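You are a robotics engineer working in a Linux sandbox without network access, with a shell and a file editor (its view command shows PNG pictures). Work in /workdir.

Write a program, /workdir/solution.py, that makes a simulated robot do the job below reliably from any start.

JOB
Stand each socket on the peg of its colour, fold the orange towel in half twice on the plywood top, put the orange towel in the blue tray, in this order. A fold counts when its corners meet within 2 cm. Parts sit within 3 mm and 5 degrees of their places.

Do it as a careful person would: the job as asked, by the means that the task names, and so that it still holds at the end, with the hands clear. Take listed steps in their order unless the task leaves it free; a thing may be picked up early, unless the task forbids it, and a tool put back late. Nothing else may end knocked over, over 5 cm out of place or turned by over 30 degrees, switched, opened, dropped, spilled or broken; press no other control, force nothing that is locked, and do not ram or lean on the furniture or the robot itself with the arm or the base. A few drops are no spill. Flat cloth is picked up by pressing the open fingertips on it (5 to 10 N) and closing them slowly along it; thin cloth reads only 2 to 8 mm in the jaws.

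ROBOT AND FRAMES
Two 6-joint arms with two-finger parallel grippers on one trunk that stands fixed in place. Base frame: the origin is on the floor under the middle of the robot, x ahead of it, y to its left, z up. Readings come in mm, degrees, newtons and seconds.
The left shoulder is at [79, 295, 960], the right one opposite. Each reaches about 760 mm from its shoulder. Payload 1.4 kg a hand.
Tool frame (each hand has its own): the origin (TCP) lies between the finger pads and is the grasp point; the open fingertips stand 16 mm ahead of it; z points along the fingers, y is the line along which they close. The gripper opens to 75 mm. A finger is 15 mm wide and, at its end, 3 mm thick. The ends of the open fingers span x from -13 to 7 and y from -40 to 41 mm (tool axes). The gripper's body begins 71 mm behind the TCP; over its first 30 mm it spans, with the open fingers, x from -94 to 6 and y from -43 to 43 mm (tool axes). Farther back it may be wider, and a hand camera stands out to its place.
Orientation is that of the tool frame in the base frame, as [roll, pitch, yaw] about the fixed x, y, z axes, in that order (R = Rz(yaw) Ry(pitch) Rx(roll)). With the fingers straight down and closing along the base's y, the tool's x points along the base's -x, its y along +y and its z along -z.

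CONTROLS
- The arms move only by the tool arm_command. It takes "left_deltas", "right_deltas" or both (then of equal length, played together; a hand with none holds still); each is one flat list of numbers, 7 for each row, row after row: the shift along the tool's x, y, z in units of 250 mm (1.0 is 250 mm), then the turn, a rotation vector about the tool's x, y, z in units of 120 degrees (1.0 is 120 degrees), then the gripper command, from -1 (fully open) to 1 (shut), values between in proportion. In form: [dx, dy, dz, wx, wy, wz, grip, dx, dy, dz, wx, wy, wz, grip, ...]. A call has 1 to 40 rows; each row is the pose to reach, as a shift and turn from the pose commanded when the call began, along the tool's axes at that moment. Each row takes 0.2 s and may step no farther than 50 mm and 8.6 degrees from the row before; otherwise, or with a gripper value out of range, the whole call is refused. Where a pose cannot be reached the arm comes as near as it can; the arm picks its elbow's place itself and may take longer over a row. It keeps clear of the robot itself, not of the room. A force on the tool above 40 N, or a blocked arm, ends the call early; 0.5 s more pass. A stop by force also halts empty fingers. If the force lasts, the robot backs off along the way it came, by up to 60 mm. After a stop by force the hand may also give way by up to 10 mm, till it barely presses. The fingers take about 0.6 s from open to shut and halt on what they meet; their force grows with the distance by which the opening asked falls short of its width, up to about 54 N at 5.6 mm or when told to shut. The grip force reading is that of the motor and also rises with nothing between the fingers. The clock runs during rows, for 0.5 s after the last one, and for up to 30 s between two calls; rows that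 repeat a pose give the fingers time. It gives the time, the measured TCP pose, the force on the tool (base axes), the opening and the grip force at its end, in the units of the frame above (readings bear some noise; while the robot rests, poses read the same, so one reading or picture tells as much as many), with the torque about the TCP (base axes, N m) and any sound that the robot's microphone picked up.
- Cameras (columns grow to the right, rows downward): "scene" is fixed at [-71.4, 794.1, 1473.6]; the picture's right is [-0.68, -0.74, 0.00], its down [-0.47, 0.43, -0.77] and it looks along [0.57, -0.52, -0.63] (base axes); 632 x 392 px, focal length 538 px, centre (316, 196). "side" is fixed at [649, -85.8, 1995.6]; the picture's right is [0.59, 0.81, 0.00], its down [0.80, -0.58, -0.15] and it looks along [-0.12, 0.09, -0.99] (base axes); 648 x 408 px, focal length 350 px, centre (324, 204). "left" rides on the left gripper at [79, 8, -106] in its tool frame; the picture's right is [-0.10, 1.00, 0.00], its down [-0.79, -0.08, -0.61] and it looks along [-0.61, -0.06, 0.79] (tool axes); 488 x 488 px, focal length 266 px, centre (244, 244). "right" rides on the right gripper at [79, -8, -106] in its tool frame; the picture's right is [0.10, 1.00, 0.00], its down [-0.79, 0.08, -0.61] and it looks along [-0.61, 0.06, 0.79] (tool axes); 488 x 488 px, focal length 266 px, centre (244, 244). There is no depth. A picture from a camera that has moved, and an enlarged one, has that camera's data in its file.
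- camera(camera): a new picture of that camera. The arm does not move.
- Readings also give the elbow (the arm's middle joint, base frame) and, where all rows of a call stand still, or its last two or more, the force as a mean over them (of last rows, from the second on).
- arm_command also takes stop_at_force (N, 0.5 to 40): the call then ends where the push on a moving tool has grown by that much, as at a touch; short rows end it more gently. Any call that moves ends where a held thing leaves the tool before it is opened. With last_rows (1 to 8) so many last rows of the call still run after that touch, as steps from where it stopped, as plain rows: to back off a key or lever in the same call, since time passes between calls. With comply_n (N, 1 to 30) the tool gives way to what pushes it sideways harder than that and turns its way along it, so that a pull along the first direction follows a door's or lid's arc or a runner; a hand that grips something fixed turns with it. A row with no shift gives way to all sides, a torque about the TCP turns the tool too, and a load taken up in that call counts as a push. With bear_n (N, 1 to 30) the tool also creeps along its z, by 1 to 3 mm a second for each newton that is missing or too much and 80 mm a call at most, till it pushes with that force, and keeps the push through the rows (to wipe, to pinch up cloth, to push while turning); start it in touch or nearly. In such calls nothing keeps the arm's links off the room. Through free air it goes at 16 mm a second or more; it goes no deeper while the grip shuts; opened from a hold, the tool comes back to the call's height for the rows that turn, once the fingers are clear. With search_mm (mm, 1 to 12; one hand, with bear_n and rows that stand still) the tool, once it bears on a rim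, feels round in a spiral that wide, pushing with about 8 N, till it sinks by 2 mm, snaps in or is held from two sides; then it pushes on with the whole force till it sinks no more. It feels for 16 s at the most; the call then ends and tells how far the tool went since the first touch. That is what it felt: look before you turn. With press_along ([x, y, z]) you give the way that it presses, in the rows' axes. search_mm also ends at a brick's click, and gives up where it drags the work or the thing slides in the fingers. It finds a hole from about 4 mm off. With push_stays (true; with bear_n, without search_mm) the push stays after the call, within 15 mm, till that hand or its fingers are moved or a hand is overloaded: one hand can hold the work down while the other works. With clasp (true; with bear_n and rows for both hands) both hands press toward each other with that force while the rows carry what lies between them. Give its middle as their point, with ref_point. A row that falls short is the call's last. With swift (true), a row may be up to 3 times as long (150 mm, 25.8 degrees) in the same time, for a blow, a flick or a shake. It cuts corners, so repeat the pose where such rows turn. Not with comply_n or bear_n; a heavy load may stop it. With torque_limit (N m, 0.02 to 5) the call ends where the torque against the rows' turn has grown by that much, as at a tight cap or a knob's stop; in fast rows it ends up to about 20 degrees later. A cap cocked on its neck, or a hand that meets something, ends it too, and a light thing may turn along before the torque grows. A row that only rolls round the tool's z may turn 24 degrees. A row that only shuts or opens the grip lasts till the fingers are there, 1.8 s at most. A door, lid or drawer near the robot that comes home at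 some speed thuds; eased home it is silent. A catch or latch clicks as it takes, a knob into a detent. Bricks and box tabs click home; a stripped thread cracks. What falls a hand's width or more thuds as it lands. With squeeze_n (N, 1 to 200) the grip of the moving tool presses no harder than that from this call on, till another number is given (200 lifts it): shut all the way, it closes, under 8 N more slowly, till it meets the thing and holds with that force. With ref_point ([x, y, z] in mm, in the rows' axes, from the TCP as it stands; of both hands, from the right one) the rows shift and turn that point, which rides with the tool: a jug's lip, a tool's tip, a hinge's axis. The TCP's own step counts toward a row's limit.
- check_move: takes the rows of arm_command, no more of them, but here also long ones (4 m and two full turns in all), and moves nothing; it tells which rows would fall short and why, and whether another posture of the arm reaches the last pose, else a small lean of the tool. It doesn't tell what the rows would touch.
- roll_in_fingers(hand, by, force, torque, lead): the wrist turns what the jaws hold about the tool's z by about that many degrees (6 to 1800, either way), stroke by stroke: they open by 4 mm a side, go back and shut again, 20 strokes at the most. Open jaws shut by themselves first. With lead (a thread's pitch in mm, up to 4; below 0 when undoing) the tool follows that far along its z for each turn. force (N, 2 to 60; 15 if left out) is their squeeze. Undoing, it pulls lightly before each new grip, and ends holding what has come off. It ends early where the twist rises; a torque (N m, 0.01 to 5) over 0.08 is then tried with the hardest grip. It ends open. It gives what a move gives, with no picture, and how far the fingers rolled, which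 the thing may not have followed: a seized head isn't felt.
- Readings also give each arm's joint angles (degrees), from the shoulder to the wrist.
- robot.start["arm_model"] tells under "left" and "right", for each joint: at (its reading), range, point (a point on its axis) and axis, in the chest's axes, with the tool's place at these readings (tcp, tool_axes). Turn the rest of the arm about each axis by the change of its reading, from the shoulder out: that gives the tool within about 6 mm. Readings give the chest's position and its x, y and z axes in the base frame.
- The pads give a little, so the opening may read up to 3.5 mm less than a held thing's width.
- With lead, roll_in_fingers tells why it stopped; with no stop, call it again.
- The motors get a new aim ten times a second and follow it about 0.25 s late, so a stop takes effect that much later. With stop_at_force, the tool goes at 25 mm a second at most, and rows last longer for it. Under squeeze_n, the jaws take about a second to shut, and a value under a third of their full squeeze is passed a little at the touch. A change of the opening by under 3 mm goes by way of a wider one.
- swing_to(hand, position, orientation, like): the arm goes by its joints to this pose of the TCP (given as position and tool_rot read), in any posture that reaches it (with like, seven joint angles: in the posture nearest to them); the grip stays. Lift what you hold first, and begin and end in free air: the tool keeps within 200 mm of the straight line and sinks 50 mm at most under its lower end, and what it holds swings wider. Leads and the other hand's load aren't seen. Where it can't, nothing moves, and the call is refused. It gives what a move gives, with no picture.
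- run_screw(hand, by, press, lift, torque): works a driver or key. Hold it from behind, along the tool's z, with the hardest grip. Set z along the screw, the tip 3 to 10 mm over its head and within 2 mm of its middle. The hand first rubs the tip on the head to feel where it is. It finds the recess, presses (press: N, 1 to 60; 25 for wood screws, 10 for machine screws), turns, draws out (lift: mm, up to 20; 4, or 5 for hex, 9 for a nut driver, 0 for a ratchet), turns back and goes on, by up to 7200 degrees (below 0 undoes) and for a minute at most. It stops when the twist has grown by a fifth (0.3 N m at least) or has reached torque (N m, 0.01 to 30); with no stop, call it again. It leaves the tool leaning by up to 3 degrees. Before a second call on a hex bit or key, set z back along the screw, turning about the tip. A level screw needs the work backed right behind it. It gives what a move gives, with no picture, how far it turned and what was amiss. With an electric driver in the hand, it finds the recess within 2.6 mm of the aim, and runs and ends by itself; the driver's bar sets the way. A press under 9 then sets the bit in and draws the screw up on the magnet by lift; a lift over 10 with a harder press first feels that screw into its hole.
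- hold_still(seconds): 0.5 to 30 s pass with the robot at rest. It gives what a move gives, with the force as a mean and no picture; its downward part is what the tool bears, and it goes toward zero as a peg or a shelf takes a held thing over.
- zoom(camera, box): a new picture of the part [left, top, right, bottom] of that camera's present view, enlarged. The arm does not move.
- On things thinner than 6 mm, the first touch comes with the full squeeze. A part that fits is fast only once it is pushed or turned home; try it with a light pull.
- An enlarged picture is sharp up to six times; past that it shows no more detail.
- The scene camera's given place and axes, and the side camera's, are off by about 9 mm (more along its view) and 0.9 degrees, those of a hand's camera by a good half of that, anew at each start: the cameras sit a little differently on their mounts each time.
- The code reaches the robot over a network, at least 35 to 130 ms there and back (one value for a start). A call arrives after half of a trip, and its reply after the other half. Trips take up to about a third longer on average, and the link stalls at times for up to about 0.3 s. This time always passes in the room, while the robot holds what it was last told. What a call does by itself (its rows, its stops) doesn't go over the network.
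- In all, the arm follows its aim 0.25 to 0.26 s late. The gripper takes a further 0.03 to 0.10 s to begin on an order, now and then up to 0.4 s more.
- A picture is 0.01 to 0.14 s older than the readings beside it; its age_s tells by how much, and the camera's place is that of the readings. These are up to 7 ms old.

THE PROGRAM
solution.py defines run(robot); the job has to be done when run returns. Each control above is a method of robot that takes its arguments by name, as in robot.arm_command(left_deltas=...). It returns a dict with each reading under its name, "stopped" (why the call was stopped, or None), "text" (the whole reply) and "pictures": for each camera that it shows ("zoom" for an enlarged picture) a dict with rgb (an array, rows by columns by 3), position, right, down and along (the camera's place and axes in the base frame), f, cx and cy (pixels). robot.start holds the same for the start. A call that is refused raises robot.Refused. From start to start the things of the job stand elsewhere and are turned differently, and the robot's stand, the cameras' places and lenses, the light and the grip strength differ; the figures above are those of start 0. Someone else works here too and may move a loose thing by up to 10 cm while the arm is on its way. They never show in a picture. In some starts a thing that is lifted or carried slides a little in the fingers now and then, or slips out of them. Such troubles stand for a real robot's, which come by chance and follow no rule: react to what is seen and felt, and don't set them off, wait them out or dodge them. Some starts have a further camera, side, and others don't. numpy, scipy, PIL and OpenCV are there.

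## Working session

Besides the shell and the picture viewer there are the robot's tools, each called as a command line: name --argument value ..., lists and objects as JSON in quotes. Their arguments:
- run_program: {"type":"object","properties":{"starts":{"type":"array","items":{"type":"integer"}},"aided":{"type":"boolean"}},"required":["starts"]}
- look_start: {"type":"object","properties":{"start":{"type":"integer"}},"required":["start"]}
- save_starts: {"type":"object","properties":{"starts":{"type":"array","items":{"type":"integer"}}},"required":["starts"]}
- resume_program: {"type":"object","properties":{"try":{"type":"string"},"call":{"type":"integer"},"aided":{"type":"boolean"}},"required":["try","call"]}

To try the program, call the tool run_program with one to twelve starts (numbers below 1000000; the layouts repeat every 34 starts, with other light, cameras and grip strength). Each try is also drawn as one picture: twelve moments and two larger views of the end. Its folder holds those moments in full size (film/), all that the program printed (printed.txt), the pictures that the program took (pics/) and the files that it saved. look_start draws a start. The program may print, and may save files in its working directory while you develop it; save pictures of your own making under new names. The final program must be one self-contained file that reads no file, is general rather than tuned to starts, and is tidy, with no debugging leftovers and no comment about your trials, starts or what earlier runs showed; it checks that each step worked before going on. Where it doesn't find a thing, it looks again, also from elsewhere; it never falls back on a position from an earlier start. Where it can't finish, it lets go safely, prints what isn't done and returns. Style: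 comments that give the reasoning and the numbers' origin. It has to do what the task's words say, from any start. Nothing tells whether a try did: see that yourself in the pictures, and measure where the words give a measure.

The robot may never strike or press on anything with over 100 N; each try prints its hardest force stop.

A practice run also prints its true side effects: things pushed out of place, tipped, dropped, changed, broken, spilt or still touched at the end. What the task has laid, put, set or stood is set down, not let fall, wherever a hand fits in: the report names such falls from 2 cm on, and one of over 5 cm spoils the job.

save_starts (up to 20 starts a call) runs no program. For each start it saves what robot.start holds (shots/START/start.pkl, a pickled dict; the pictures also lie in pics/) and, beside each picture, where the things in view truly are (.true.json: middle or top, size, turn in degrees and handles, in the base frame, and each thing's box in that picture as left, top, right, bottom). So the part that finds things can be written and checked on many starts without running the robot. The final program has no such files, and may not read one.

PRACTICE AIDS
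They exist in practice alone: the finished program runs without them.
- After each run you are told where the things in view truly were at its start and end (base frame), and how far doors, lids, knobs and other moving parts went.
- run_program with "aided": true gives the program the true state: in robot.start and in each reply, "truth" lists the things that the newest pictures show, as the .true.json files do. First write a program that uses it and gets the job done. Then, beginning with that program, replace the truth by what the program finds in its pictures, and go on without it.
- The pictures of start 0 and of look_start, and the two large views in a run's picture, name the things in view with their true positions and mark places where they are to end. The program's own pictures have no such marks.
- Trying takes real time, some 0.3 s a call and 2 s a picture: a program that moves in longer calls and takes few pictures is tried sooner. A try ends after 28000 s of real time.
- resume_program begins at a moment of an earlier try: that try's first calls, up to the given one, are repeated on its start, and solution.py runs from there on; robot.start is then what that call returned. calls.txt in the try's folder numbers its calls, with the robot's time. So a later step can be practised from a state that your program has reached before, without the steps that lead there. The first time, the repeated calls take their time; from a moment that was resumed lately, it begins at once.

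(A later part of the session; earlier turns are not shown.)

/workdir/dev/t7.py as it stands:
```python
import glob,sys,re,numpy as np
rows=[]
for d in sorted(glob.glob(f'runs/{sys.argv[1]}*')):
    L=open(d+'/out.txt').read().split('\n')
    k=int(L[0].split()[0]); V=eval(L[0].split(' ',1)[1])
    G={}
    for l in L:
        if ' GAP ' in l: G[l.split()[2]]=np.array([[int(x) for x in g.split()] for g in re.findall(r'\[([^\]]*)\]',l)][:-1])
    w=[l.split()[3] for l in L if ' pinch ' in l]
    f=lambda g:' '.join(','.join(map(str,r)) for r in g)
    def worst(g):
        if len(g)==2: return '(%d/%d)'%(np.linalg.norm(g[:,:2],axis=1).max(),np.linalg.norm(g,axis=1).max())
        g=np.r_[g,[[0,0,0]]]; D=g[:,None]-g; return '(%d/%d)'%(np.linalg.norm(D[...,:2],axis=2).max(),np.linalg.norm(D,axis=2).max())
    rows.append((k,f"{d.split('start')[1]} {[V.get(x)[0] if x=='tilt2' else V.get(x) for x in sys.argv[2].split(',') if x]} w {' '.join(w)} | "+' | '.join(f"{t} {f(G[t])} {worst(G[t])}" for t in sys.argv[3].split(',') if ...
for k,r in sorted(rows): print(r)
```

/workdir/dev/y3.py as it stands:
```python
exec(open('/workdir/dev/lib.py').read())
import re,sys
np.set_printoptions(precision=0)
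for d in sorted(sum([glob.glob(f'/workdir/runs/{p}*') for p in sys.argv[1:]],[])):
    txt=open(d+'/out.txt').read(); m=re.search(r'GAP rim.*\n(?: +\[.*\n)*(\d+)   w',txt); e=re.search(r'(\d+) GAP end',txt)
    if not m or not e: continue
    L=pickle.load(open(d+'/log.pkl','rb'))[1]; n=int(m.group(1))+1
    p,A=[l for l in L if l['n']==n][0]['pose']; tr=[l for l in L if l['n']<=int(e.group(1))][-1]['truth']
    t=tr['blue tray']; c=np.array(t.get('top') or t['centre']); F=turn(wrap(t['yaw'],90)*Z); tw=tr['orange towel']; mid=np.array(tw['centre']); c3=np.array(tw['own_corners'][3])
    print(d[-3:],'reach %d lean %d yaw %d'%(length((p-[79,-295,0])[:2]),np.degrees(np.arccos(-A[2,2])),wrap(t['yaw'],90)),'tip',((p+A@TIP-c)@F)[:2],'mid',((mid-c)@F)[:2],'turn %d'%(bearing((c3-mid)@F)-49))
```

```bash
cd /workdir && python3 dev/t7.py 021 bias,bad fold1,fold2,end; python3 dev/y3.py 021; for d in runs/021_*; do echo == $d; grep -hE "left behind|inside|Stopped|check|done|STAGE|missed|Traceback" $d/out.txt $d/printed.txt | cut -c1-200; done
```

```text
148 [9, 0] w 2.3 2.3 4.6 3.6 | fold1 -2,-1,2 -4,0,4 (4/5) | fold2 -2,0,2 -6,14,0 -3,8,6 (15/15) | end 0,2,1 2,9,2 2,6,6 (9/9)
149 [9, 0] w 2.2 2.2 5.0 6.0 | fold1 -2,0,2 -3,2,4 (3/5) | fold2 -3,0,2 -1,4,3 2,-3,5 (7/7) | end -1,2,1 2,3,3 2,0,6 (3/6)
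150 [9, 0] w 2.3 2.3 5.3 6.0 | fold1 2,-3,1 -2,3,4 (3/5) | fold2 1,-2,1 -2,2,2 -1,-1,6 (5/6) | end 0,2,2 -2,4,2 -3,2,6 (4/7)
151 [9, 14] w 2.2 2.2 2.2 4.2 3.5 | fold1 3,-3,1 -4,0,3 (4/5) | fold2 2,-7,2 -26,-25,40 -1,-17,32 (36/53) | end 4,-10,2 -13,24,0 8,6,8 (38/38)
152 [9, 0] w 2.0 2.2 5.2 4.0 | fold1 -2,-4,16 -2,2,3 (4/16) | fold2 2,-2,1 4,3,2 7,-5,5 (8/9) | end 2,2,2 5,6,3 5,3,5 (7/8)
153 [9, 0] w 2.2 2.2 5.0 5.9 | fold1 -5,2,1 -1,4,3 (5/5) | fold2 -6,2,2 -8,6,2 -5,0,5 (10/10) | end -4,6,2 -4,9,2 -5,6,6 (9/10)
154 [9, 0] w 2.2 2.2 5.3 4.1 | fold1 -2,0,2 -1,2,3 (2/3) | fold2 -3,1,1 -2,7,3 -1,3,5 (7/7) | end -2,1,1 -2,7,2 -2,5,4 (7/7)
155 [9, 14] w 2.2 2.4 1.8 4.1 5.9 | fold1 0,-2,2 -4,1,3 (4/5) | fold2 1,-1,2 -6,2,3 -1,-6,13 (9/14) | end 0,1,2 -5,3,2 -4,-1,12 (5/12)
156 [9, 0] w 2.3 2.3 4.6 4.1 | fold1 -3,1,2 -4,0,5 (4/6) | fold2 -3,1,1 -7,9,2 -3,4,5 (11/11) | end -2,1,1 -6,8,2 -6,5,5 (10/10)
157 [9, 0] w 2.2 2.2 4.4 4.1 | fold1 -2,-2,2 -2,4,3 (4/5) | fold2 -2,-1,2 -4,6,2 -2,2,5 (7/7) | end 0,2,1 0,7,2 -1,6,6 (7/8)
158 [9, 0] w 2.2 2.2 3.5 3.1 | fold1 1,-1,1 -5,-1,4 (5/6) | fold2 0,-1,1 -13,13,1 -17,-7,6 (20/21) | end 0,1,2 -11,12,3 -14,-6,6 (18/18)
159 [9, 14] w 2.2 2.2 2.0 4.2 6.2 | fold1 -1,-3,2 -2,2,5 (3/5) | fold2 -1,-2,2 -4,4,2 -3,-2,8 (6/8) | end -1,2,1 -3,5,2 -4,4,7 (5/9)
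148 reach 549 lean 24 yaw -19 tip [ -9. -78.] mid [-358.  406.] turn 13
149 reach 474 lean 0 yaw -13 tip [ -1. -61.] mid [-194.  452.] turn 12
150 reach 503 lean 8 yaw 6 tip [-11. -70.] mid [-58. 477.] turn -8
151 reach 468 lean 0 yaw -1 tip [ -2. -63.] mid [-71. 451.] turn 1
152 reach 481 lean 3 yaw 11 tip [ -3. -67.] mid [-31. 469.] turn -15
153 reach 515 lean 12 yaw -9 tip [-11. -61.] mid [-246.  449.] turn 9
154 reach 526 lean 17 yaw 20 tip [-21. -68.] mid [-41. 507.] turn -19
155 reach 445 lean 0 yaw 4 tip [ -9. -71.] mid [-73. 489.] turn -3
156 reach 452 lean 0 yaw 8 tip [ -8. -58.] mid [-42. 501.] turn -9
157 reach 502 lean 9 yaw -5 tip [-16. -52.] mid [-199.  493.] turn 3
158 reach 425 lean 0 yaw -11 tip [ -1. -70.] mid [-154.  435.] turn 10
159 reach 465 lean 0 yaw 5 tip [ -3. -56.] mid [-91. 512.] turn -4
== runs/021_start148
143 check {0, 1, 2, 3, 4, 5, 6}
211   left behind 0.0
231 inside [345.5 269.3 214.  384.6]
257 inside [-15.2 -43.2 -27.2 -29.2]
The job is done.
== runs/021_start149
154 check {0, 1, 2, 3, 4, 5, 6}
223   left behind 0.0
247 inside [390.1 208.5 245.8 426.5]
273 inside [-38.7 -42.  -42.7 -38.9]
The job is done.
== runs/021_start150
24 STAGE on 6
155 STAGED {'name': 'white banded socket', 'centre': [524.0, 159.0, 763.0], 'size': [33.0, 32.0, 38.0], 'yaw': 177.0, 'tilt': 90, 'foot_top_z': [747.0, 779.0]}
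165 check {0, 1, 2, 3, 4, 5}
304 check {0, 1, 2, 3, 4, 5, 6}
413   left behind 0.0
433 inside [442.7 260.3 236.6 421.4]
459 inside [-36.4 -41.8 -32.8 -45.1]
The job is done.
== runs/021_start151
213 check {0, 1, 2, 3, 4, 5, 6}
278   left behind 1.0
282 GAP missed [ 3 -6  2] [-29  -5   1] [496  58 736] 0.51 766.0
297   left behind 0.0
317 inside [405.3 229.3 223.1 397.1]
344 inside [-30. -46. -40. -38.]
The job is done.
== runs/021_start152
140 check {0, 1, 2, 3, 5, 6}
231 check {0, 1, 2, 3, 5, 6}
259 check {0, 1, 2, 3, 4, 5, 6}
325   left behind 0.0
345 inside [444.5 264.8 216.5 388.9]
371 inside [-46.5 -34.3 -26.7 -47.2]
The job is done.
== runs/021_start153
143 check {0, 1, 2, 3, 4, 5, 6}
209   left behind 0.0
229 inside [389.8 206.4 237.8 416.1]
255 inside [-37.9 -40.2 -22.7 -42.2]
The job is done.
== runs/021_start154
25 STAGE on 3
147 STAGED {'name': 'green banded socket', 'centre': [477.0, 373.0, 759.0], 'size': [24.0, 23.0, 38.0], 'yaw': -178.0, 'tilt': 90, 'foot_top_z': [743.0, 774.0]}
159 check {0, 1, 2, 4, 5, 6}
215 check {0, 1, 2, 3, 4, 5, 6}
281   left behind 0.0
302 inside [486.1 309.9 254.8 439.3]
329 inside [-39.9 -35.9 -12.3 -43.9]
The job is done.
== runs/021_start155
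159 check {0, 1, 2, 3, 4, 5, 6}
228 GAP missed [ 0 -2  2] [-4  1  4] [447 155 736] 0.5 746.0
241   left behind 0.0
265 inside [455.8 268.2 262.5 440.2]
292 inside [-46.7 -31.4 -29.2 -45.8]
The job is done.
== runs/021_start156
167 check {0, 1, 2, 3, 4, 5, 6}
235   left behind 0.0
259 inside [474.9 285.7 260.2 445.2]
285 inside [-43.8 -27.4 -38.2 -44.1]
The job is done.
== runs/021_start157
136 check {0, 1, 2, 3, 4, 5, 6}
206   left behind 0.0
230 inside [451.4 263.9 278.2 464.9]
258 inside [-45.  -33.6 -23.1 -53.1]
The job is done.
== runs/021_start158
139 check {0, 1, 2, 3, 4, 5, 6}
208   left behind 0.0
228 inside [372.5 197.8 225.6 408.7]
254 inside [-49.9 -29.8 -37.7 -49.5]
The job is done.
== runs/021_start159
145 check {0, 1, 2, 3, 4, 5, 6}
214 GAP missed [-1 -3  2] [-2  1  5] [452 199 736] 0.5 748.0
227   left behind 0.0
251 inside [472.4 286.8 277.  459.1]
277 inside [-37.2 -41.9 -40.4 -42.4]
The job is done.
```

```bash
cd /workdir && cp -r src src_021 && cat src/b_arm.py src/c_view.py
```

```text
# ---------------------------------------------------------------- one arm

JOINTS = [0, 1, 3, 4, 5, 6]             # the third of the seven readings is a dummy
# Degrees per joint. FRICTION is how far a moving joint trails its command (a first guess,
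# learnt on the way); PLAY is how far the link then trails the motor's reading.
FRICTION = np.array([.2, .85, .65, .7, .52, .45])
PLAY = np.array([.14, 0, 0, 0, .06, .06])
SAG = np.array([0, .0014, 0, 0, 0, 0])  # degrees per mm of reach: the shoulder bends unread
STIFFNESS = np.array([1.4, 1.4, 1.4, .6, .18, .18])     # N m per degree off the aim
TIP = np.array([4, 0, 16.])             # between the fingers' ends, in the tool's frame


class Arm:
    """Kinematics of one arm, with what is known of its errors and its friction."""

    def __init__(self, start, name):
        self.name, self.side = name, 1 if name == "left" else -1
        model, chest = start["arm_model"][name], np.array(start["chest position"])
        self.zero, self.limits, points, axes = (
            np.array(model[key])[JOINTS] for key in ("at", "range", "point", "axis"))
        self.points, self.axes = points + chest, unit(axes)
        self.base = self.points[0]
        self.tcp = np.array(model["tcp"]) + chest
        self.tool = Rotation.from_matrix(np.array(model["tool_axes"]).T).as_matrix()
        picture = start["pictures"][name]
        self.lens = self.tool.T @ (picture["position"] - self.tcp)
        self.lens_axes = self.tool.T @ np.array([picture[k] for k in ("right", "down", "along")]).T
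        self.set_errors(np.zeros(13))
        self.friction = FRICTION.copy()
        self.way = np.zeros(6)          # from -1 to 1: against which side friction holds
        self.grip = -1.0
        self.read(start)
        self.aim = self.joints.copy()

    def read(self, reply):
        """Take in a reply. The joints come from the tool's pose, which has more digits."""
        axes = Rotation.from_euler("xyz", reply[self.name + "_tool_rot"], degrees=True).as_matrix()
        rough = np.array(reply[self.name + "_joint angles"])[JOINTS]
        self.joints = self.solve(np.array(reply[self.name + "_position"]), axes, rough, -3)[0]
        self.width = reply[self.name + "_gripper_width"]
        self.force = np.array(reply[self.name + "_ft_force"])

    def forward(self, joints):
        """Tool place, tool axes and Jacobian (mm and degrees per degree) of an ideal arm."""
        rotation, shift, points, axes = np.eye(3), np.zeros(3), [], []
        for point, axis, angle in zip(self.points, self.axes, joints - self.zero):
            points.append(rotation @ point + shift)
            axes.append(rotation @ axis)
            rotation = rotation @ turn(axis * angle)
            shift = points[-1] - rotation @ point
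        place, axes = rotation @ self.tcp + shift, np.array(axes)
        return place, rotation @ self.tool, np.vstack([np.radians(np.cross(axes, place - points)).T, axes.T])

    def solve(self, place, axes, joints, margin=0):
        """Joints of an ideal arm for this pose, and whether they reach it."""
        weight = np.array([1, 1, 1, 4, 4, 4])           # a degree counts like 4 mm
        for _ in range(25):
            here, frame, jacobian = self.forward(joints)
            error = np.r_[place - here, turn_vector(axes @ frame.T)] * weight
            if abs(error).max() < .02:
                return joints, True
            jacobian *= weight[:, None]
            step = np.linalg.solve(jacobian.T @ jacobian + .01 * np.eye(6), jacobian.T @ error)
            joints = np.clip(joints + step * min(1, 25 / abs(step).max()),
                             self.limits[:, 0] + margin, self.limits[:, 1] - margin)
        return joints, False

    def set_errors(self, errors):
        """Six joint offsets, the camera's shift and turn on its mount, and a height offset.

        The readings are right about the tool's place in the start posture, however askew
        the wrist is, so what the offsets would add there is taken off everywhere.
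        """
        self.errors = errors
        self.shift = self.tcp - self.forward(self.zero + errors[:6])[0] + errors[12] * Z

    def true_pose(self, joints, way):
        place, axes, _ = self.forward(joints + self.bend(self.forward(joints)[0]) - PLAY * way)
        return place + self.shift, axes

    def bend(self, place):
        """True joint angles less their readings."""
        return self.errors[:6] + SAG * (length((place - self.base)[:2]) - 400)

    def joints_for(self, place, axes, near=None, margin=1):
        """The readings at which the tool truly has this pose, and whether it can."""
        bend = self.bend(place)
        if near is None:
            near = np.array([-self.side * bearing(place - self.base), 35, 85, 40, 90, 0])
        joints, reached = self.solve(place - self.shift, axes, near + bend, -8)
        within = np.clip(joints - bend, self.limits[:, 0] + margin, self.limits[:, 1] - margin)
        return within, reached and np.allclose(within, joints - bend) and within[2] > 7 * margin

    def reaches(self, place, axes, margin=5):
        return self.joints_for(place, axes, margin=margin)[1]

    def pose(self):
        """Where the tool truly is."""
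        return self.true_pose(self.joints, self.way)

    def mount(self):
        return self.lens + self.errors[6:9], turn(self.errors[9:12]) @ self.lens_axes

    def camera(self, joints, way):
        (place, axes), (lens, lens_axes) = self.true_pose(joints, way), self.mount()
        return place + axes @ lens, axes @ lens_axes


def tip_pose(arm, tip, axes):
    """The pose with the fingertips at `tip`, leaning outward as far as the reach demands."""
    hinge = np.cross(unit(at_height(tip - arm.base, 0)), Z)
    for margin in 5, 3:
        for lean in range(0, 41, 3):    # any more would bring the camera down to the tray's rim
            leaning = turn(lean * hinge) @ axes
            if arm.reaches(tip - leaning @ TIP, leaning, margin):
                return tip - leaning @ TIP, leaning
    raise Trouble(f"the {arm.name} arm does not reach far enough")


def tip_of(arm):
    place, axes = arm.pose()
    return place + axes @ TIP


# ---------------------------------------------------------------- pictures

class View:
    """A picture together with the place and axes of its camera."""

    def __init__(self, picture, arm=None):
        self.rgb = cv2.GaussianBlur(picture["rgb"].astype(np.float32), (0, 0), 0.7)
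        self.hsv = cv2.cvtColor(self.rgb / 255, cv2.COLOR_RGB2HSV)
        self.f = picture["f"]
        self.centre = np.array([picture["cx"], picture["cy"]]) - 0.5   # of pixel middles
        self.size = np.array(self.rgb.shape[1::-1])
        self.place = np.array(picture["position"], float)
        self.axes = np.array([picture[k] for k in ("right", "down", "along")], float).T
        self.arm = arm
        if arm:
            self.joints, self.way = arm.joints.copy(), arm.way.copy()
            self.update()

    def update(self):
        """Place a hand camera by the arm's present calibration."""
        self.place, self.axes = self.arm.camera(self.joints, self.way)

    def project(self, points, pose=None):
        place, axes = pose or (self.place, self.axes)
        local = (np.asarray(points) - place) @ axes
        return local[..., :2] / np.maximum(local[..., 2:], 1) * self.f + self.centre

    def ray(self, pixels):
        flat = (np.asarray(pixels, float) - self.centre) / self.f
        return np.concatenate([flat, np.ones(flat.shape[:-1] + (1,))], -1) @ self.axes.T

    def cast(self, pixels, z):
        """Where the pixels' rays meet the level z."""
        ray = self.ray(pixels)
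        return self.place + ray * (z - self.place[2]) / np.minimum(ray[..., 2:], -1e-3)

    def shows(self, pixels, margin=2):
        return ((pixels > margin) & (pixels < self.size - 1 - margin)).all(-1)

    def sample(self, image, pixels, how=cv2.INTER_LINEAR):
        grid = pixels.reshape(len(pixels), -1, 2).astype(np.float32)
        found = cv2.remap(image, grid, None, how, borderMode=cv2.BORDER_REPLICATE)
        return found.reshape(pixels.shape[:-1] + image.shape[2:])

    def likeness(self, colour):
        """From 0 to 1 for each pixel: how well it matches a band's or label's colour."""
        hue, saturation, value = cv2.split(self.hsv)
        if colour == "white":
            return np.clip((.3 - saturation) / .08, 0, 1) * np.clip((value - .3) / .1, 0, 1)
        middle, spread, least = HUE[colour]
        return (np.clip(2.5 - 2 * np.abs(wrap(hue - middle)) / spread, 0, 1)
                * np.clip(.5 + (saturation - least) / .12, 0, 1) * np.clip((value - .1) / .06, 0, 1))

    def edges(self, points, along, outward, tint, reach):
        """Find a model's edges to a fraction of a pixel.

        Across each projected edge point, look within `reach` pixels for the steepest
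        outward fall of the colour `tint`. Gives pixels, their normals, and which count.
        """
        pixels = self.project(points)
        tangent = unit(self.project(points + .05 * along) - pixels)
        normal = tangent[:, ::-1] * [1, -1]
        normal *= np.sign(((self.project(points + .05 * outward) - pixels) * normal).sum(1))[:, None]
        steps = np.arange(-reach - .5, reach + .51, .25)
        line = pixels[:, None] + steps[:, None] * normal[:, None]
        profile = sum(self.sample(self.rgb, line + side * tangent[:, None], cv2.INTER_CUBIC)
                      for side in (-1, 0, 1)) / 3
        profile = (profile * np.broadcast_to(tint, points.shape)[:, None]).sum(2)
        fall, steps = profile[:, :-4] - profile[:, 4:], steps[2:-2]
        peak = np.argmax(fall * np.exp(-.3 * (steps / reach) ** 2), 1)
        height = fall[np.arange(len(peak)), peak]
        weight = np.clip(fall - .6 * height[:, None], 0, None) * (abs(steps - steps[peak, None]) < 2) + 1e-9
        offset = (weight * steps).sum(1) / weight.sum(1)
        good = (height > 4) & (peak > 0) & (peak < len(steps) - 1) & self.shows(pixels, reach)
        return pixels + offset[:, None] * normal, normal, good


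def robust_fit(residuals, start, prior, scale, rounds=4):
    """Gauss-Newton that gives outliers little say; `prior(x)` is in standard deviations."""
    x = np.array(start, float)
    for _ in range(rounds):
        weight = 1 / (1 + (residuals(x) / scale) ** 2) / scale

        def weighted(v):
            return np.r_[residuals(v) * weight, prior(v)]
        now = weighted(x)
        slope = np.array([(weighted(x + 1e-3 * e) - now) / 1e-3 for e in np.eye(len(x))]).T
        x -= np.linalg.lstsq(slope, now, rcond=None)[0]
    return x


# ---------------------------------------------------------------- the rail

class Rail:
    """The peg rail, given by its middle peg's x and y and its turn."""

    def __init__(self, pose):
        self.pose = np.array(pose, float)
        self.axes = turn(pose[2] * Z)
        self.pegs = at_height(pose, RAIL_TOP) + np.outer(PEG_Y, self.axes[:, 1])
        self.labels = self.pegs + self.axes[:, :2] @ LABEL_FROM_PEG

    def spot(self, x, y):
        """The point of the table so far behind and left of the middle peg."""
        return at_height(self.pose, TABLE) + self.axes @ [x, y, 0]

    def covers(self, points, margin=0):
        local = ((points - self.pegs[3]) @ self.axes)[..., :2]
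        return (abs(local - RAIL_MIDDLE) < RAIL_HALF + margin).all(-1)


def label_spots(view):
    """Patches of a label's colour and about its size, with black around them."""
    spots = []
    value = view.hsv[..., 2]
    for index, colour in enumerate(COLOURS[:-1]):       # white is too like the numerals
        count, patches, stats, middles = cv2.connectedComponentsWithStats(
            (view.likeness(colour) > .5).astype(np.uint8))
        for k in np.flatnonzero(stats[1:count, 4] >= 6) + 1:
            here, right, down = view.cast(middles[k] + [[0, 0], [1, 0], [0, 1]], RAIL_TOP)
            area = stats[k, 4] * length(np.cross(right - here, down - here))
            if 50 < area < 400:
                patch = (patches == k).astype(np.uint8)
                around = cv2.dilate(patch, np.ones((7, 7))) > cv2.dilate(patch, np.ones((3, 3)))
                if np.median(value[around]) < .85 * np.median(value[patch > 0]):
                    spots.append((index, here))
    return spots


def label_middle(view, guess, axes):
    """The pixel at the middle of the square label near `guess`, or None if it is hidden."""
    sides = [(sign * axes[:, k], axes[:, 1 - k]) for k in (0, 1) for sign in (1, -1)]
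    outward, along = (np.repeat([side[k] for side in sides], 5, 0) for k in (0, 1))
    outline = LABEL_HALF * (outward + along * np.tile(np.linspace(-.6, .6, 5), 4)[:, None])
    per_mm = view.f / length(guess - view.place)
    fit = np.zeros(5)                   # shift in x and y; growth and shear by blur and camera error

    def model(v):
        return guess + at_height(v, 0) + outline @ [[1 + v[2], v[4], 0], [v[4], 1 + v[3], 0], Z]
    for reach in (3, 1.5):
        colour = view.sample(view.rgb, view.project([guess + at_height(fit, 0)]))[0]
        # Without its grey part, a colour does not blur into the white numeral beside it.
        tint = unit(colour - colour.mean() * (np.ptp(colour) > .3 * colour.max()))
        found, normal, good = view.edges(model(fit), along, outward, tint, max(2, reach * per_mm))

        def misfit(v):
            return ((view.project(model(v)) - found) * normal).sum(1) * good
        fit = robust_fit(misfit, fit, lambda v: v / [5, 5, .1, .1, .05], reach * per_mm / 3)
    agree = (good & (abs(misfit(fit)) < max(.6, .5 * per_mm))).reshape(4, 5).sum(1)
    if agree.min() >= 2 and agree.sum() >= 14 and abs(fit[2:4]).max() < .27:
        return view.project(guess + at_height(fit, 0))
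    return None


def find_labels(view):
    """The rail's labels as {colour index: pixel}; empty if fewer than three are seen.

    Two patches fix a row; the row that most patches fit, at the true scale, is the
    rail. The leaflet prints the same row smaller, and with no wood in front of it.
    """
    spots = label_spots(view)
    best, best_score = None, 2
    for i, first in spots:
        for j, second in spots:
            step = (first - second) / (PEG_Y[i] - PEG_Y[j] + 1e-9)
            if j <= i or not .78 < length(step) < 1.25:
                continue
            row = first + np.outer(PEG_Y - PEG_Y[i], step)
            matched = {k: p for k, p in spots if length(p - row[k]) < 5}
            score = len(matched) - 4 * abs(length(step) - 1)
            if score > best_score and np.median(
                    view.sample(view.hsv, view.project(row + 32 * np.cross(Z, step)))[:, 1]) > .25:
                best, best_score = (row, matched, unit(step)), score
    if best is None:
        return {}
    row, matched, along = best
    axes = np.array([np.cross(along, Z), along, Z]).T
    found = {k: label_middle(view, matched.get(k, row[k]), axes) for k in range(len(COLOURS))}
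    found = {k: pixel for k, pixel in found.items() if pixel is not None}
    return found if len(found) >= 3 else {}


def rail_from(view, labels):
    """The rail that puts its labels where this view shows them."""
    points = view.cast(list(labels.values()), RAIL_TOP)
    along, middle = np.polyfit(PEG_Y[list(labels)], points[:, :2], 1)
    yaw = bearing(along) - 90
    return Rail([*(middle - turn(yaw * Z)[:2, :2] @ LABEL_FROM_PEG), yaw])


# ---------------------------------------------------------------- sockets in pictures

# A socket's flank mirrors the wood, so only its flat end and its band show well. Blue
# less 0.4 red is near zero on wood, towel and dark things, and high on bare steel.
STEEL = np.array([-.4, 0, 1], np.float32)


def spokes(view, foot, axis, angles):
    """Unit vectors round a socket's axis; angle 0 faces the camera."""
    sight = view.place - foot
    facing = unit(sight - (sight * axis).sum(-1, keepdims=True) * axis)
    a = np.radians(angles)[:, None]
    return np.cos(a) * facing[..., None, :] + np.sin(a) * np.cross(axis, facing)[..., None, :]


def flank(view, foot, axis, radius, heights):
    """Pixels on the near side of one or many sockets, at these heights over the foot."""
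    around = radius * spokes(view, foot, axis, np.linspace(-50, 50, 7))
    return view.project(np.concatenate(
        [(foot + h * axis)[..., None, :] + around for h in heights], -2))


def ring_scores(view, middle, half, radii):
    """How much each place round `middle` looks like a steel disc's centre, per radius.

    The picture is laid out on the level of `middle` at 1 mm a cell, where the end of a
    standing socket is a true circle. Gives the cells' places and scores up to 1.
    """
    pad = 19
    xs, ys = (middle[k] + np.arange(-half[k] - pad, half[k] + pad + 1.) for k in (0, 1))
    cells = np.stack(np.meshgrid(xs, ys, [middle[2]]), -1)[:, :, 0]
    pixels = view.project(cells)
    steel = view.sample(view.rgb @ STEEL, pixels)
    inner = np.s_[pad:-pad, pad:-pad]
    size, centre = steel[inner].shape[::-1], (np.array(steel.shape[::-1]) - 1) / 2
    angles = np.linspace(0, 2 * np.pi, 20, endpoint=False)
    scores = []
    for radius in radii:
        falls = [cv2.getRectSubPix(steel, size, tuple(centre + (radius - 1) * way))
                 - cv2.getRectSubPix(steel, size, tuple(centre + (radius + 1.3) * way))
                 for way in np.c_[np.cos(angles), np.sin(angles)]]
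        scores.append(np.clip(np.array(falls) / 16, -1, 1).mean(0))
    return cells[inner], np.array(scores) * view.shows(pixels[inner])


def fit_socket(view, index, foot, axis, slack):
    """Fit a socket's end and band to the picture's edges.

    `slack` is how far off the guess may be: mm in x, y and z, degrees about x, y and z.
    Gives the foot, the axis and the share of the edges that agree.
    """
    radius, pivot = RADIUS[index], foot + 28 * axis
    per_mm = view.f / length(pivot - view.place)
    whole = spokes(view, foot, axis, np.arange(0, 360, 10))
    near = spokes(view, foot, axis, np.arange(-70, 71, 10))
    band, steel = (np.median(view.sample(view.rgb, flank(view, foot, axis, radius, h)), 0)
                   for h in ((21, 26), (12, 34)))
    parts = [(near, BAND[0], -axis, unit(band - steel)), (near, BAND[1], axis, unit(band - steel))]
    for height, out in ((HEIGHT, axis), (0, -axis)):
        if unit(view.place - foot - height * axis) @ out > .12:
            parts.append((whole, height, whole, STEEL))
    points = np.vstack([foot + h * axis + radius * ring for ring, h, _, _ in parts]) - pivot
    along = np.vstack([np.cross(axis, part[0]) for part in parts])
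    outward, tint = (np.vstack([np.broadcast_to(part[k], part[0].shape) for part in parts])
                     for k in (2, 3))

    def model(v):
        return pivot + v[:3] + points @ turn(v[3:]).T
    fit = np.zeros(6)
    for reach in (2, 1.2, .8):
        found, normal, good = view.edges(model(fit), along, outward, tint, max(1.75, reach * per_mm))

        def misfit(v):
            return ((view.project(model(v)) - found) * normal).sum(1) * good
        fit = robust_fit(misfit, fit, lambda v: v / slack, max(.5, reach * per_mm / 3))
    agree = np.mean(good & (abs(misfit(fit)) < max(.7, .35 * per_mm)))
    axis = turn(fit[3:]) @ axis
    return pivot + fit[:3] - 28 * axis, axis, agree


def paler(view, band, bare):
    """From 0 to 1: whether the pixels `band` are white, that is, far paler than the steel."""
    band, bare = (np.percentile(view.sample(view.rgb, pixels).min(-1), 30, -1) for pixels in (band, bare))
    return np.clip((band / (bare + 1) - 1.2) / .5, 0, 1)


def band_matches(view, band, bare):
    """From 0 to 1 for each colour: how well it fits the band of a standing socket.

    Light from the wood tints band and steel alike, so their ratio keeps the band's colour.
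    """
    red, green, blue = np.log((np.median(view.sample(view.rgb, band), 0) + 5)
                              / (np.median(view.sample(view.rgb, bare), 0) + 5))
    tint = np.array([red - green, blue - green])
    coloured = np.clip((length(tint) - .15 - .3 * max(green, 0)) / .2, 0, 1)
    nearness = np.clip(1.5 - abs(wrap(bearing(tint) - BAND_TINT)) / 20, 0, 1)
    return np.r_[coloured * nearness, (1 - coloured) * paler(view, band, bare)]


def standing_sockets(view, middle, half, ignore=(), flipped=False):
    """Sockets that stand within `half` of `middle`, on its level: {colour index: (foot, score)}.

    One that is `flipped` stands on its head, and so wears its band lower.
    """
    heights = ((12, 14), (25,)) if flipped else ((22, 25), (10,))       # on the band, and off it
    radii = np.array([10.5, 11.5, 13, 14.6, 16])
    cells, scores = ring_scores(view, middle + HEIGHT * Z, half, radii)
    score = scores.max(0).astype(np.float32)
    peaks = (score > .6) & (score == cv2.dilate(score, np.ones((19, 19))))
    found = {}
    for row, column in zip(*np.nonzero(peaks)):
        foot, radius = cells[row, column] - HEIGHT * Z, radii[scores[:, row, column].argmax()]
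        top = view.project(cells[row, column])
        if any(length(view.cast(top, other[2] + HEIGHT) - HEIGHT * Z - other) < 15 for other in ignore):
            continue
        band, bare = (flank(view, foot, Z, radius, h) for h in heights)
        match = band_matches(view, band, bare) * (abs(RADIUS - radius) < 2.3)
        index = int(match.argmax())
        merit = score[row, column] ** 2 * match[index] * min(1, length(band[3] - bare[3]) / 5)   # 0 from above
        if match[index] > .4 and view.shows(bare).all() and merit > found.get(index, (0, .2))[1]:
            found[index] = foot, merit
    return found


def steel_and_ground(view, rail):
    """From 0 to 1 for each pixel: whether it may be a lying socket's flank, which mirrors the
    grey ceiling and is brighter than the rail, and whether it is the bare table or rail."""
    pixels, value = np.stack(np.meshgrid(*map(np.arange, view.size)), -1), view.hsv[..., 2]
    on_rail = rail.covers(view.cast(pixels, RAIL_TOP), 4) | rail.covers(view.cast(pixels, TABLE), 4)
    steel = np.clip((view.rgb[..., 2] / (view.rgb[..., 0] + 1) - .72) / .12, 0, 1)
    if on_rail.any():
        steel[on_rail & (value < 1.3 * np.median(value[on_rail]))] = 0
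    return steel, np.maximum(wood_mask(view), on_rail * (1 - steel))


def lying_socket(view, index, middle, reach, rail):
    """The likeliest socket on its side within `reach` of `middle`: foot, axis and score.

    Bare steel runs from the band to both ends, the longer part to the foot, and no farther.
    """
    radius, (steel, ground) = RADIUS[index], steel_and_ground(view, rail)
    blur = np.clip(2.5 * length(middle - view.place) / view.f, 1.5, 4.5)       # mm
    likeness = view.likeness(COLOURS[index])

    def grid(centre, half, step):
        steps = np.arange(-half, half + .1, step)
        return centre + np.stack(np.meshgrid(steps, steps, [0]), -1).reshape(-1, 3)

    def best_of(bands, headings):
        axes = np.tile([turn(heading * Z) @ X for heading in headings], (len(bands), 1))
        feet = np.repeat(bands, len(headings), 0) - np.mean(BAND) * axes
        band, bare, beyond = (flank(view, feet, axes, radius, heights) for heights in (
            (BAND[0] + blur, BAND[1] - blur), (blur, BAND[0] - blur, BAND[1] + blur, HEIGHT - blur),
            (-2 - blur, HEIGHT + 2 + blur)))
        beside = view.project((feet + np.mean(BAND) * axes)[:, None]
                              + (radius + 2 + blur) * spokes(view, feet, axes, [-90, 90]))
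        match = view.sample(likeness, band).mean(-1)
        if COLOURS[index] == "white":   # counts for less, as paper and glints are white too
            match *= .6 * paler(view, band, bare)
        around = (view.sample(ground, beyond).mean(-1) * 2 + view.sample(ground, beside).mean(-1)) / 3
        both_ends = view.sample(steel, bare).reshape(len(feet), 2, -1).mean(-1).prod(-1)
        scores = match * both_ends * around ** 2 * view.shows(beyond).all(-1)
        best = scores.argmax()
        return feet[best], axes[best], scores[best]
    bands = grid(middle + radius * Z, reach, 3)
    bands[:, 2] = np.where(rail.covers(bands), RAIL_TOP, TABLE) + radius
    near_ground = cv2.blur(ground, (int(60 * view.f / length(middle - view.place)),) * 2) > .3
    bands = bands[view.sample(likeness * near_ground, view.project(bands)) * view.shows(view.project(bands)) > .5]
    if not len(bands):
        return None, None, 0
    foot, axis, _ = best_of(bands[::len(bands) // 600 + 1], range(0, 360, 20))
    return best_of(grid(foot + np.mean(BAND) * axis, 3, 1), range(0, 360, 4))
```

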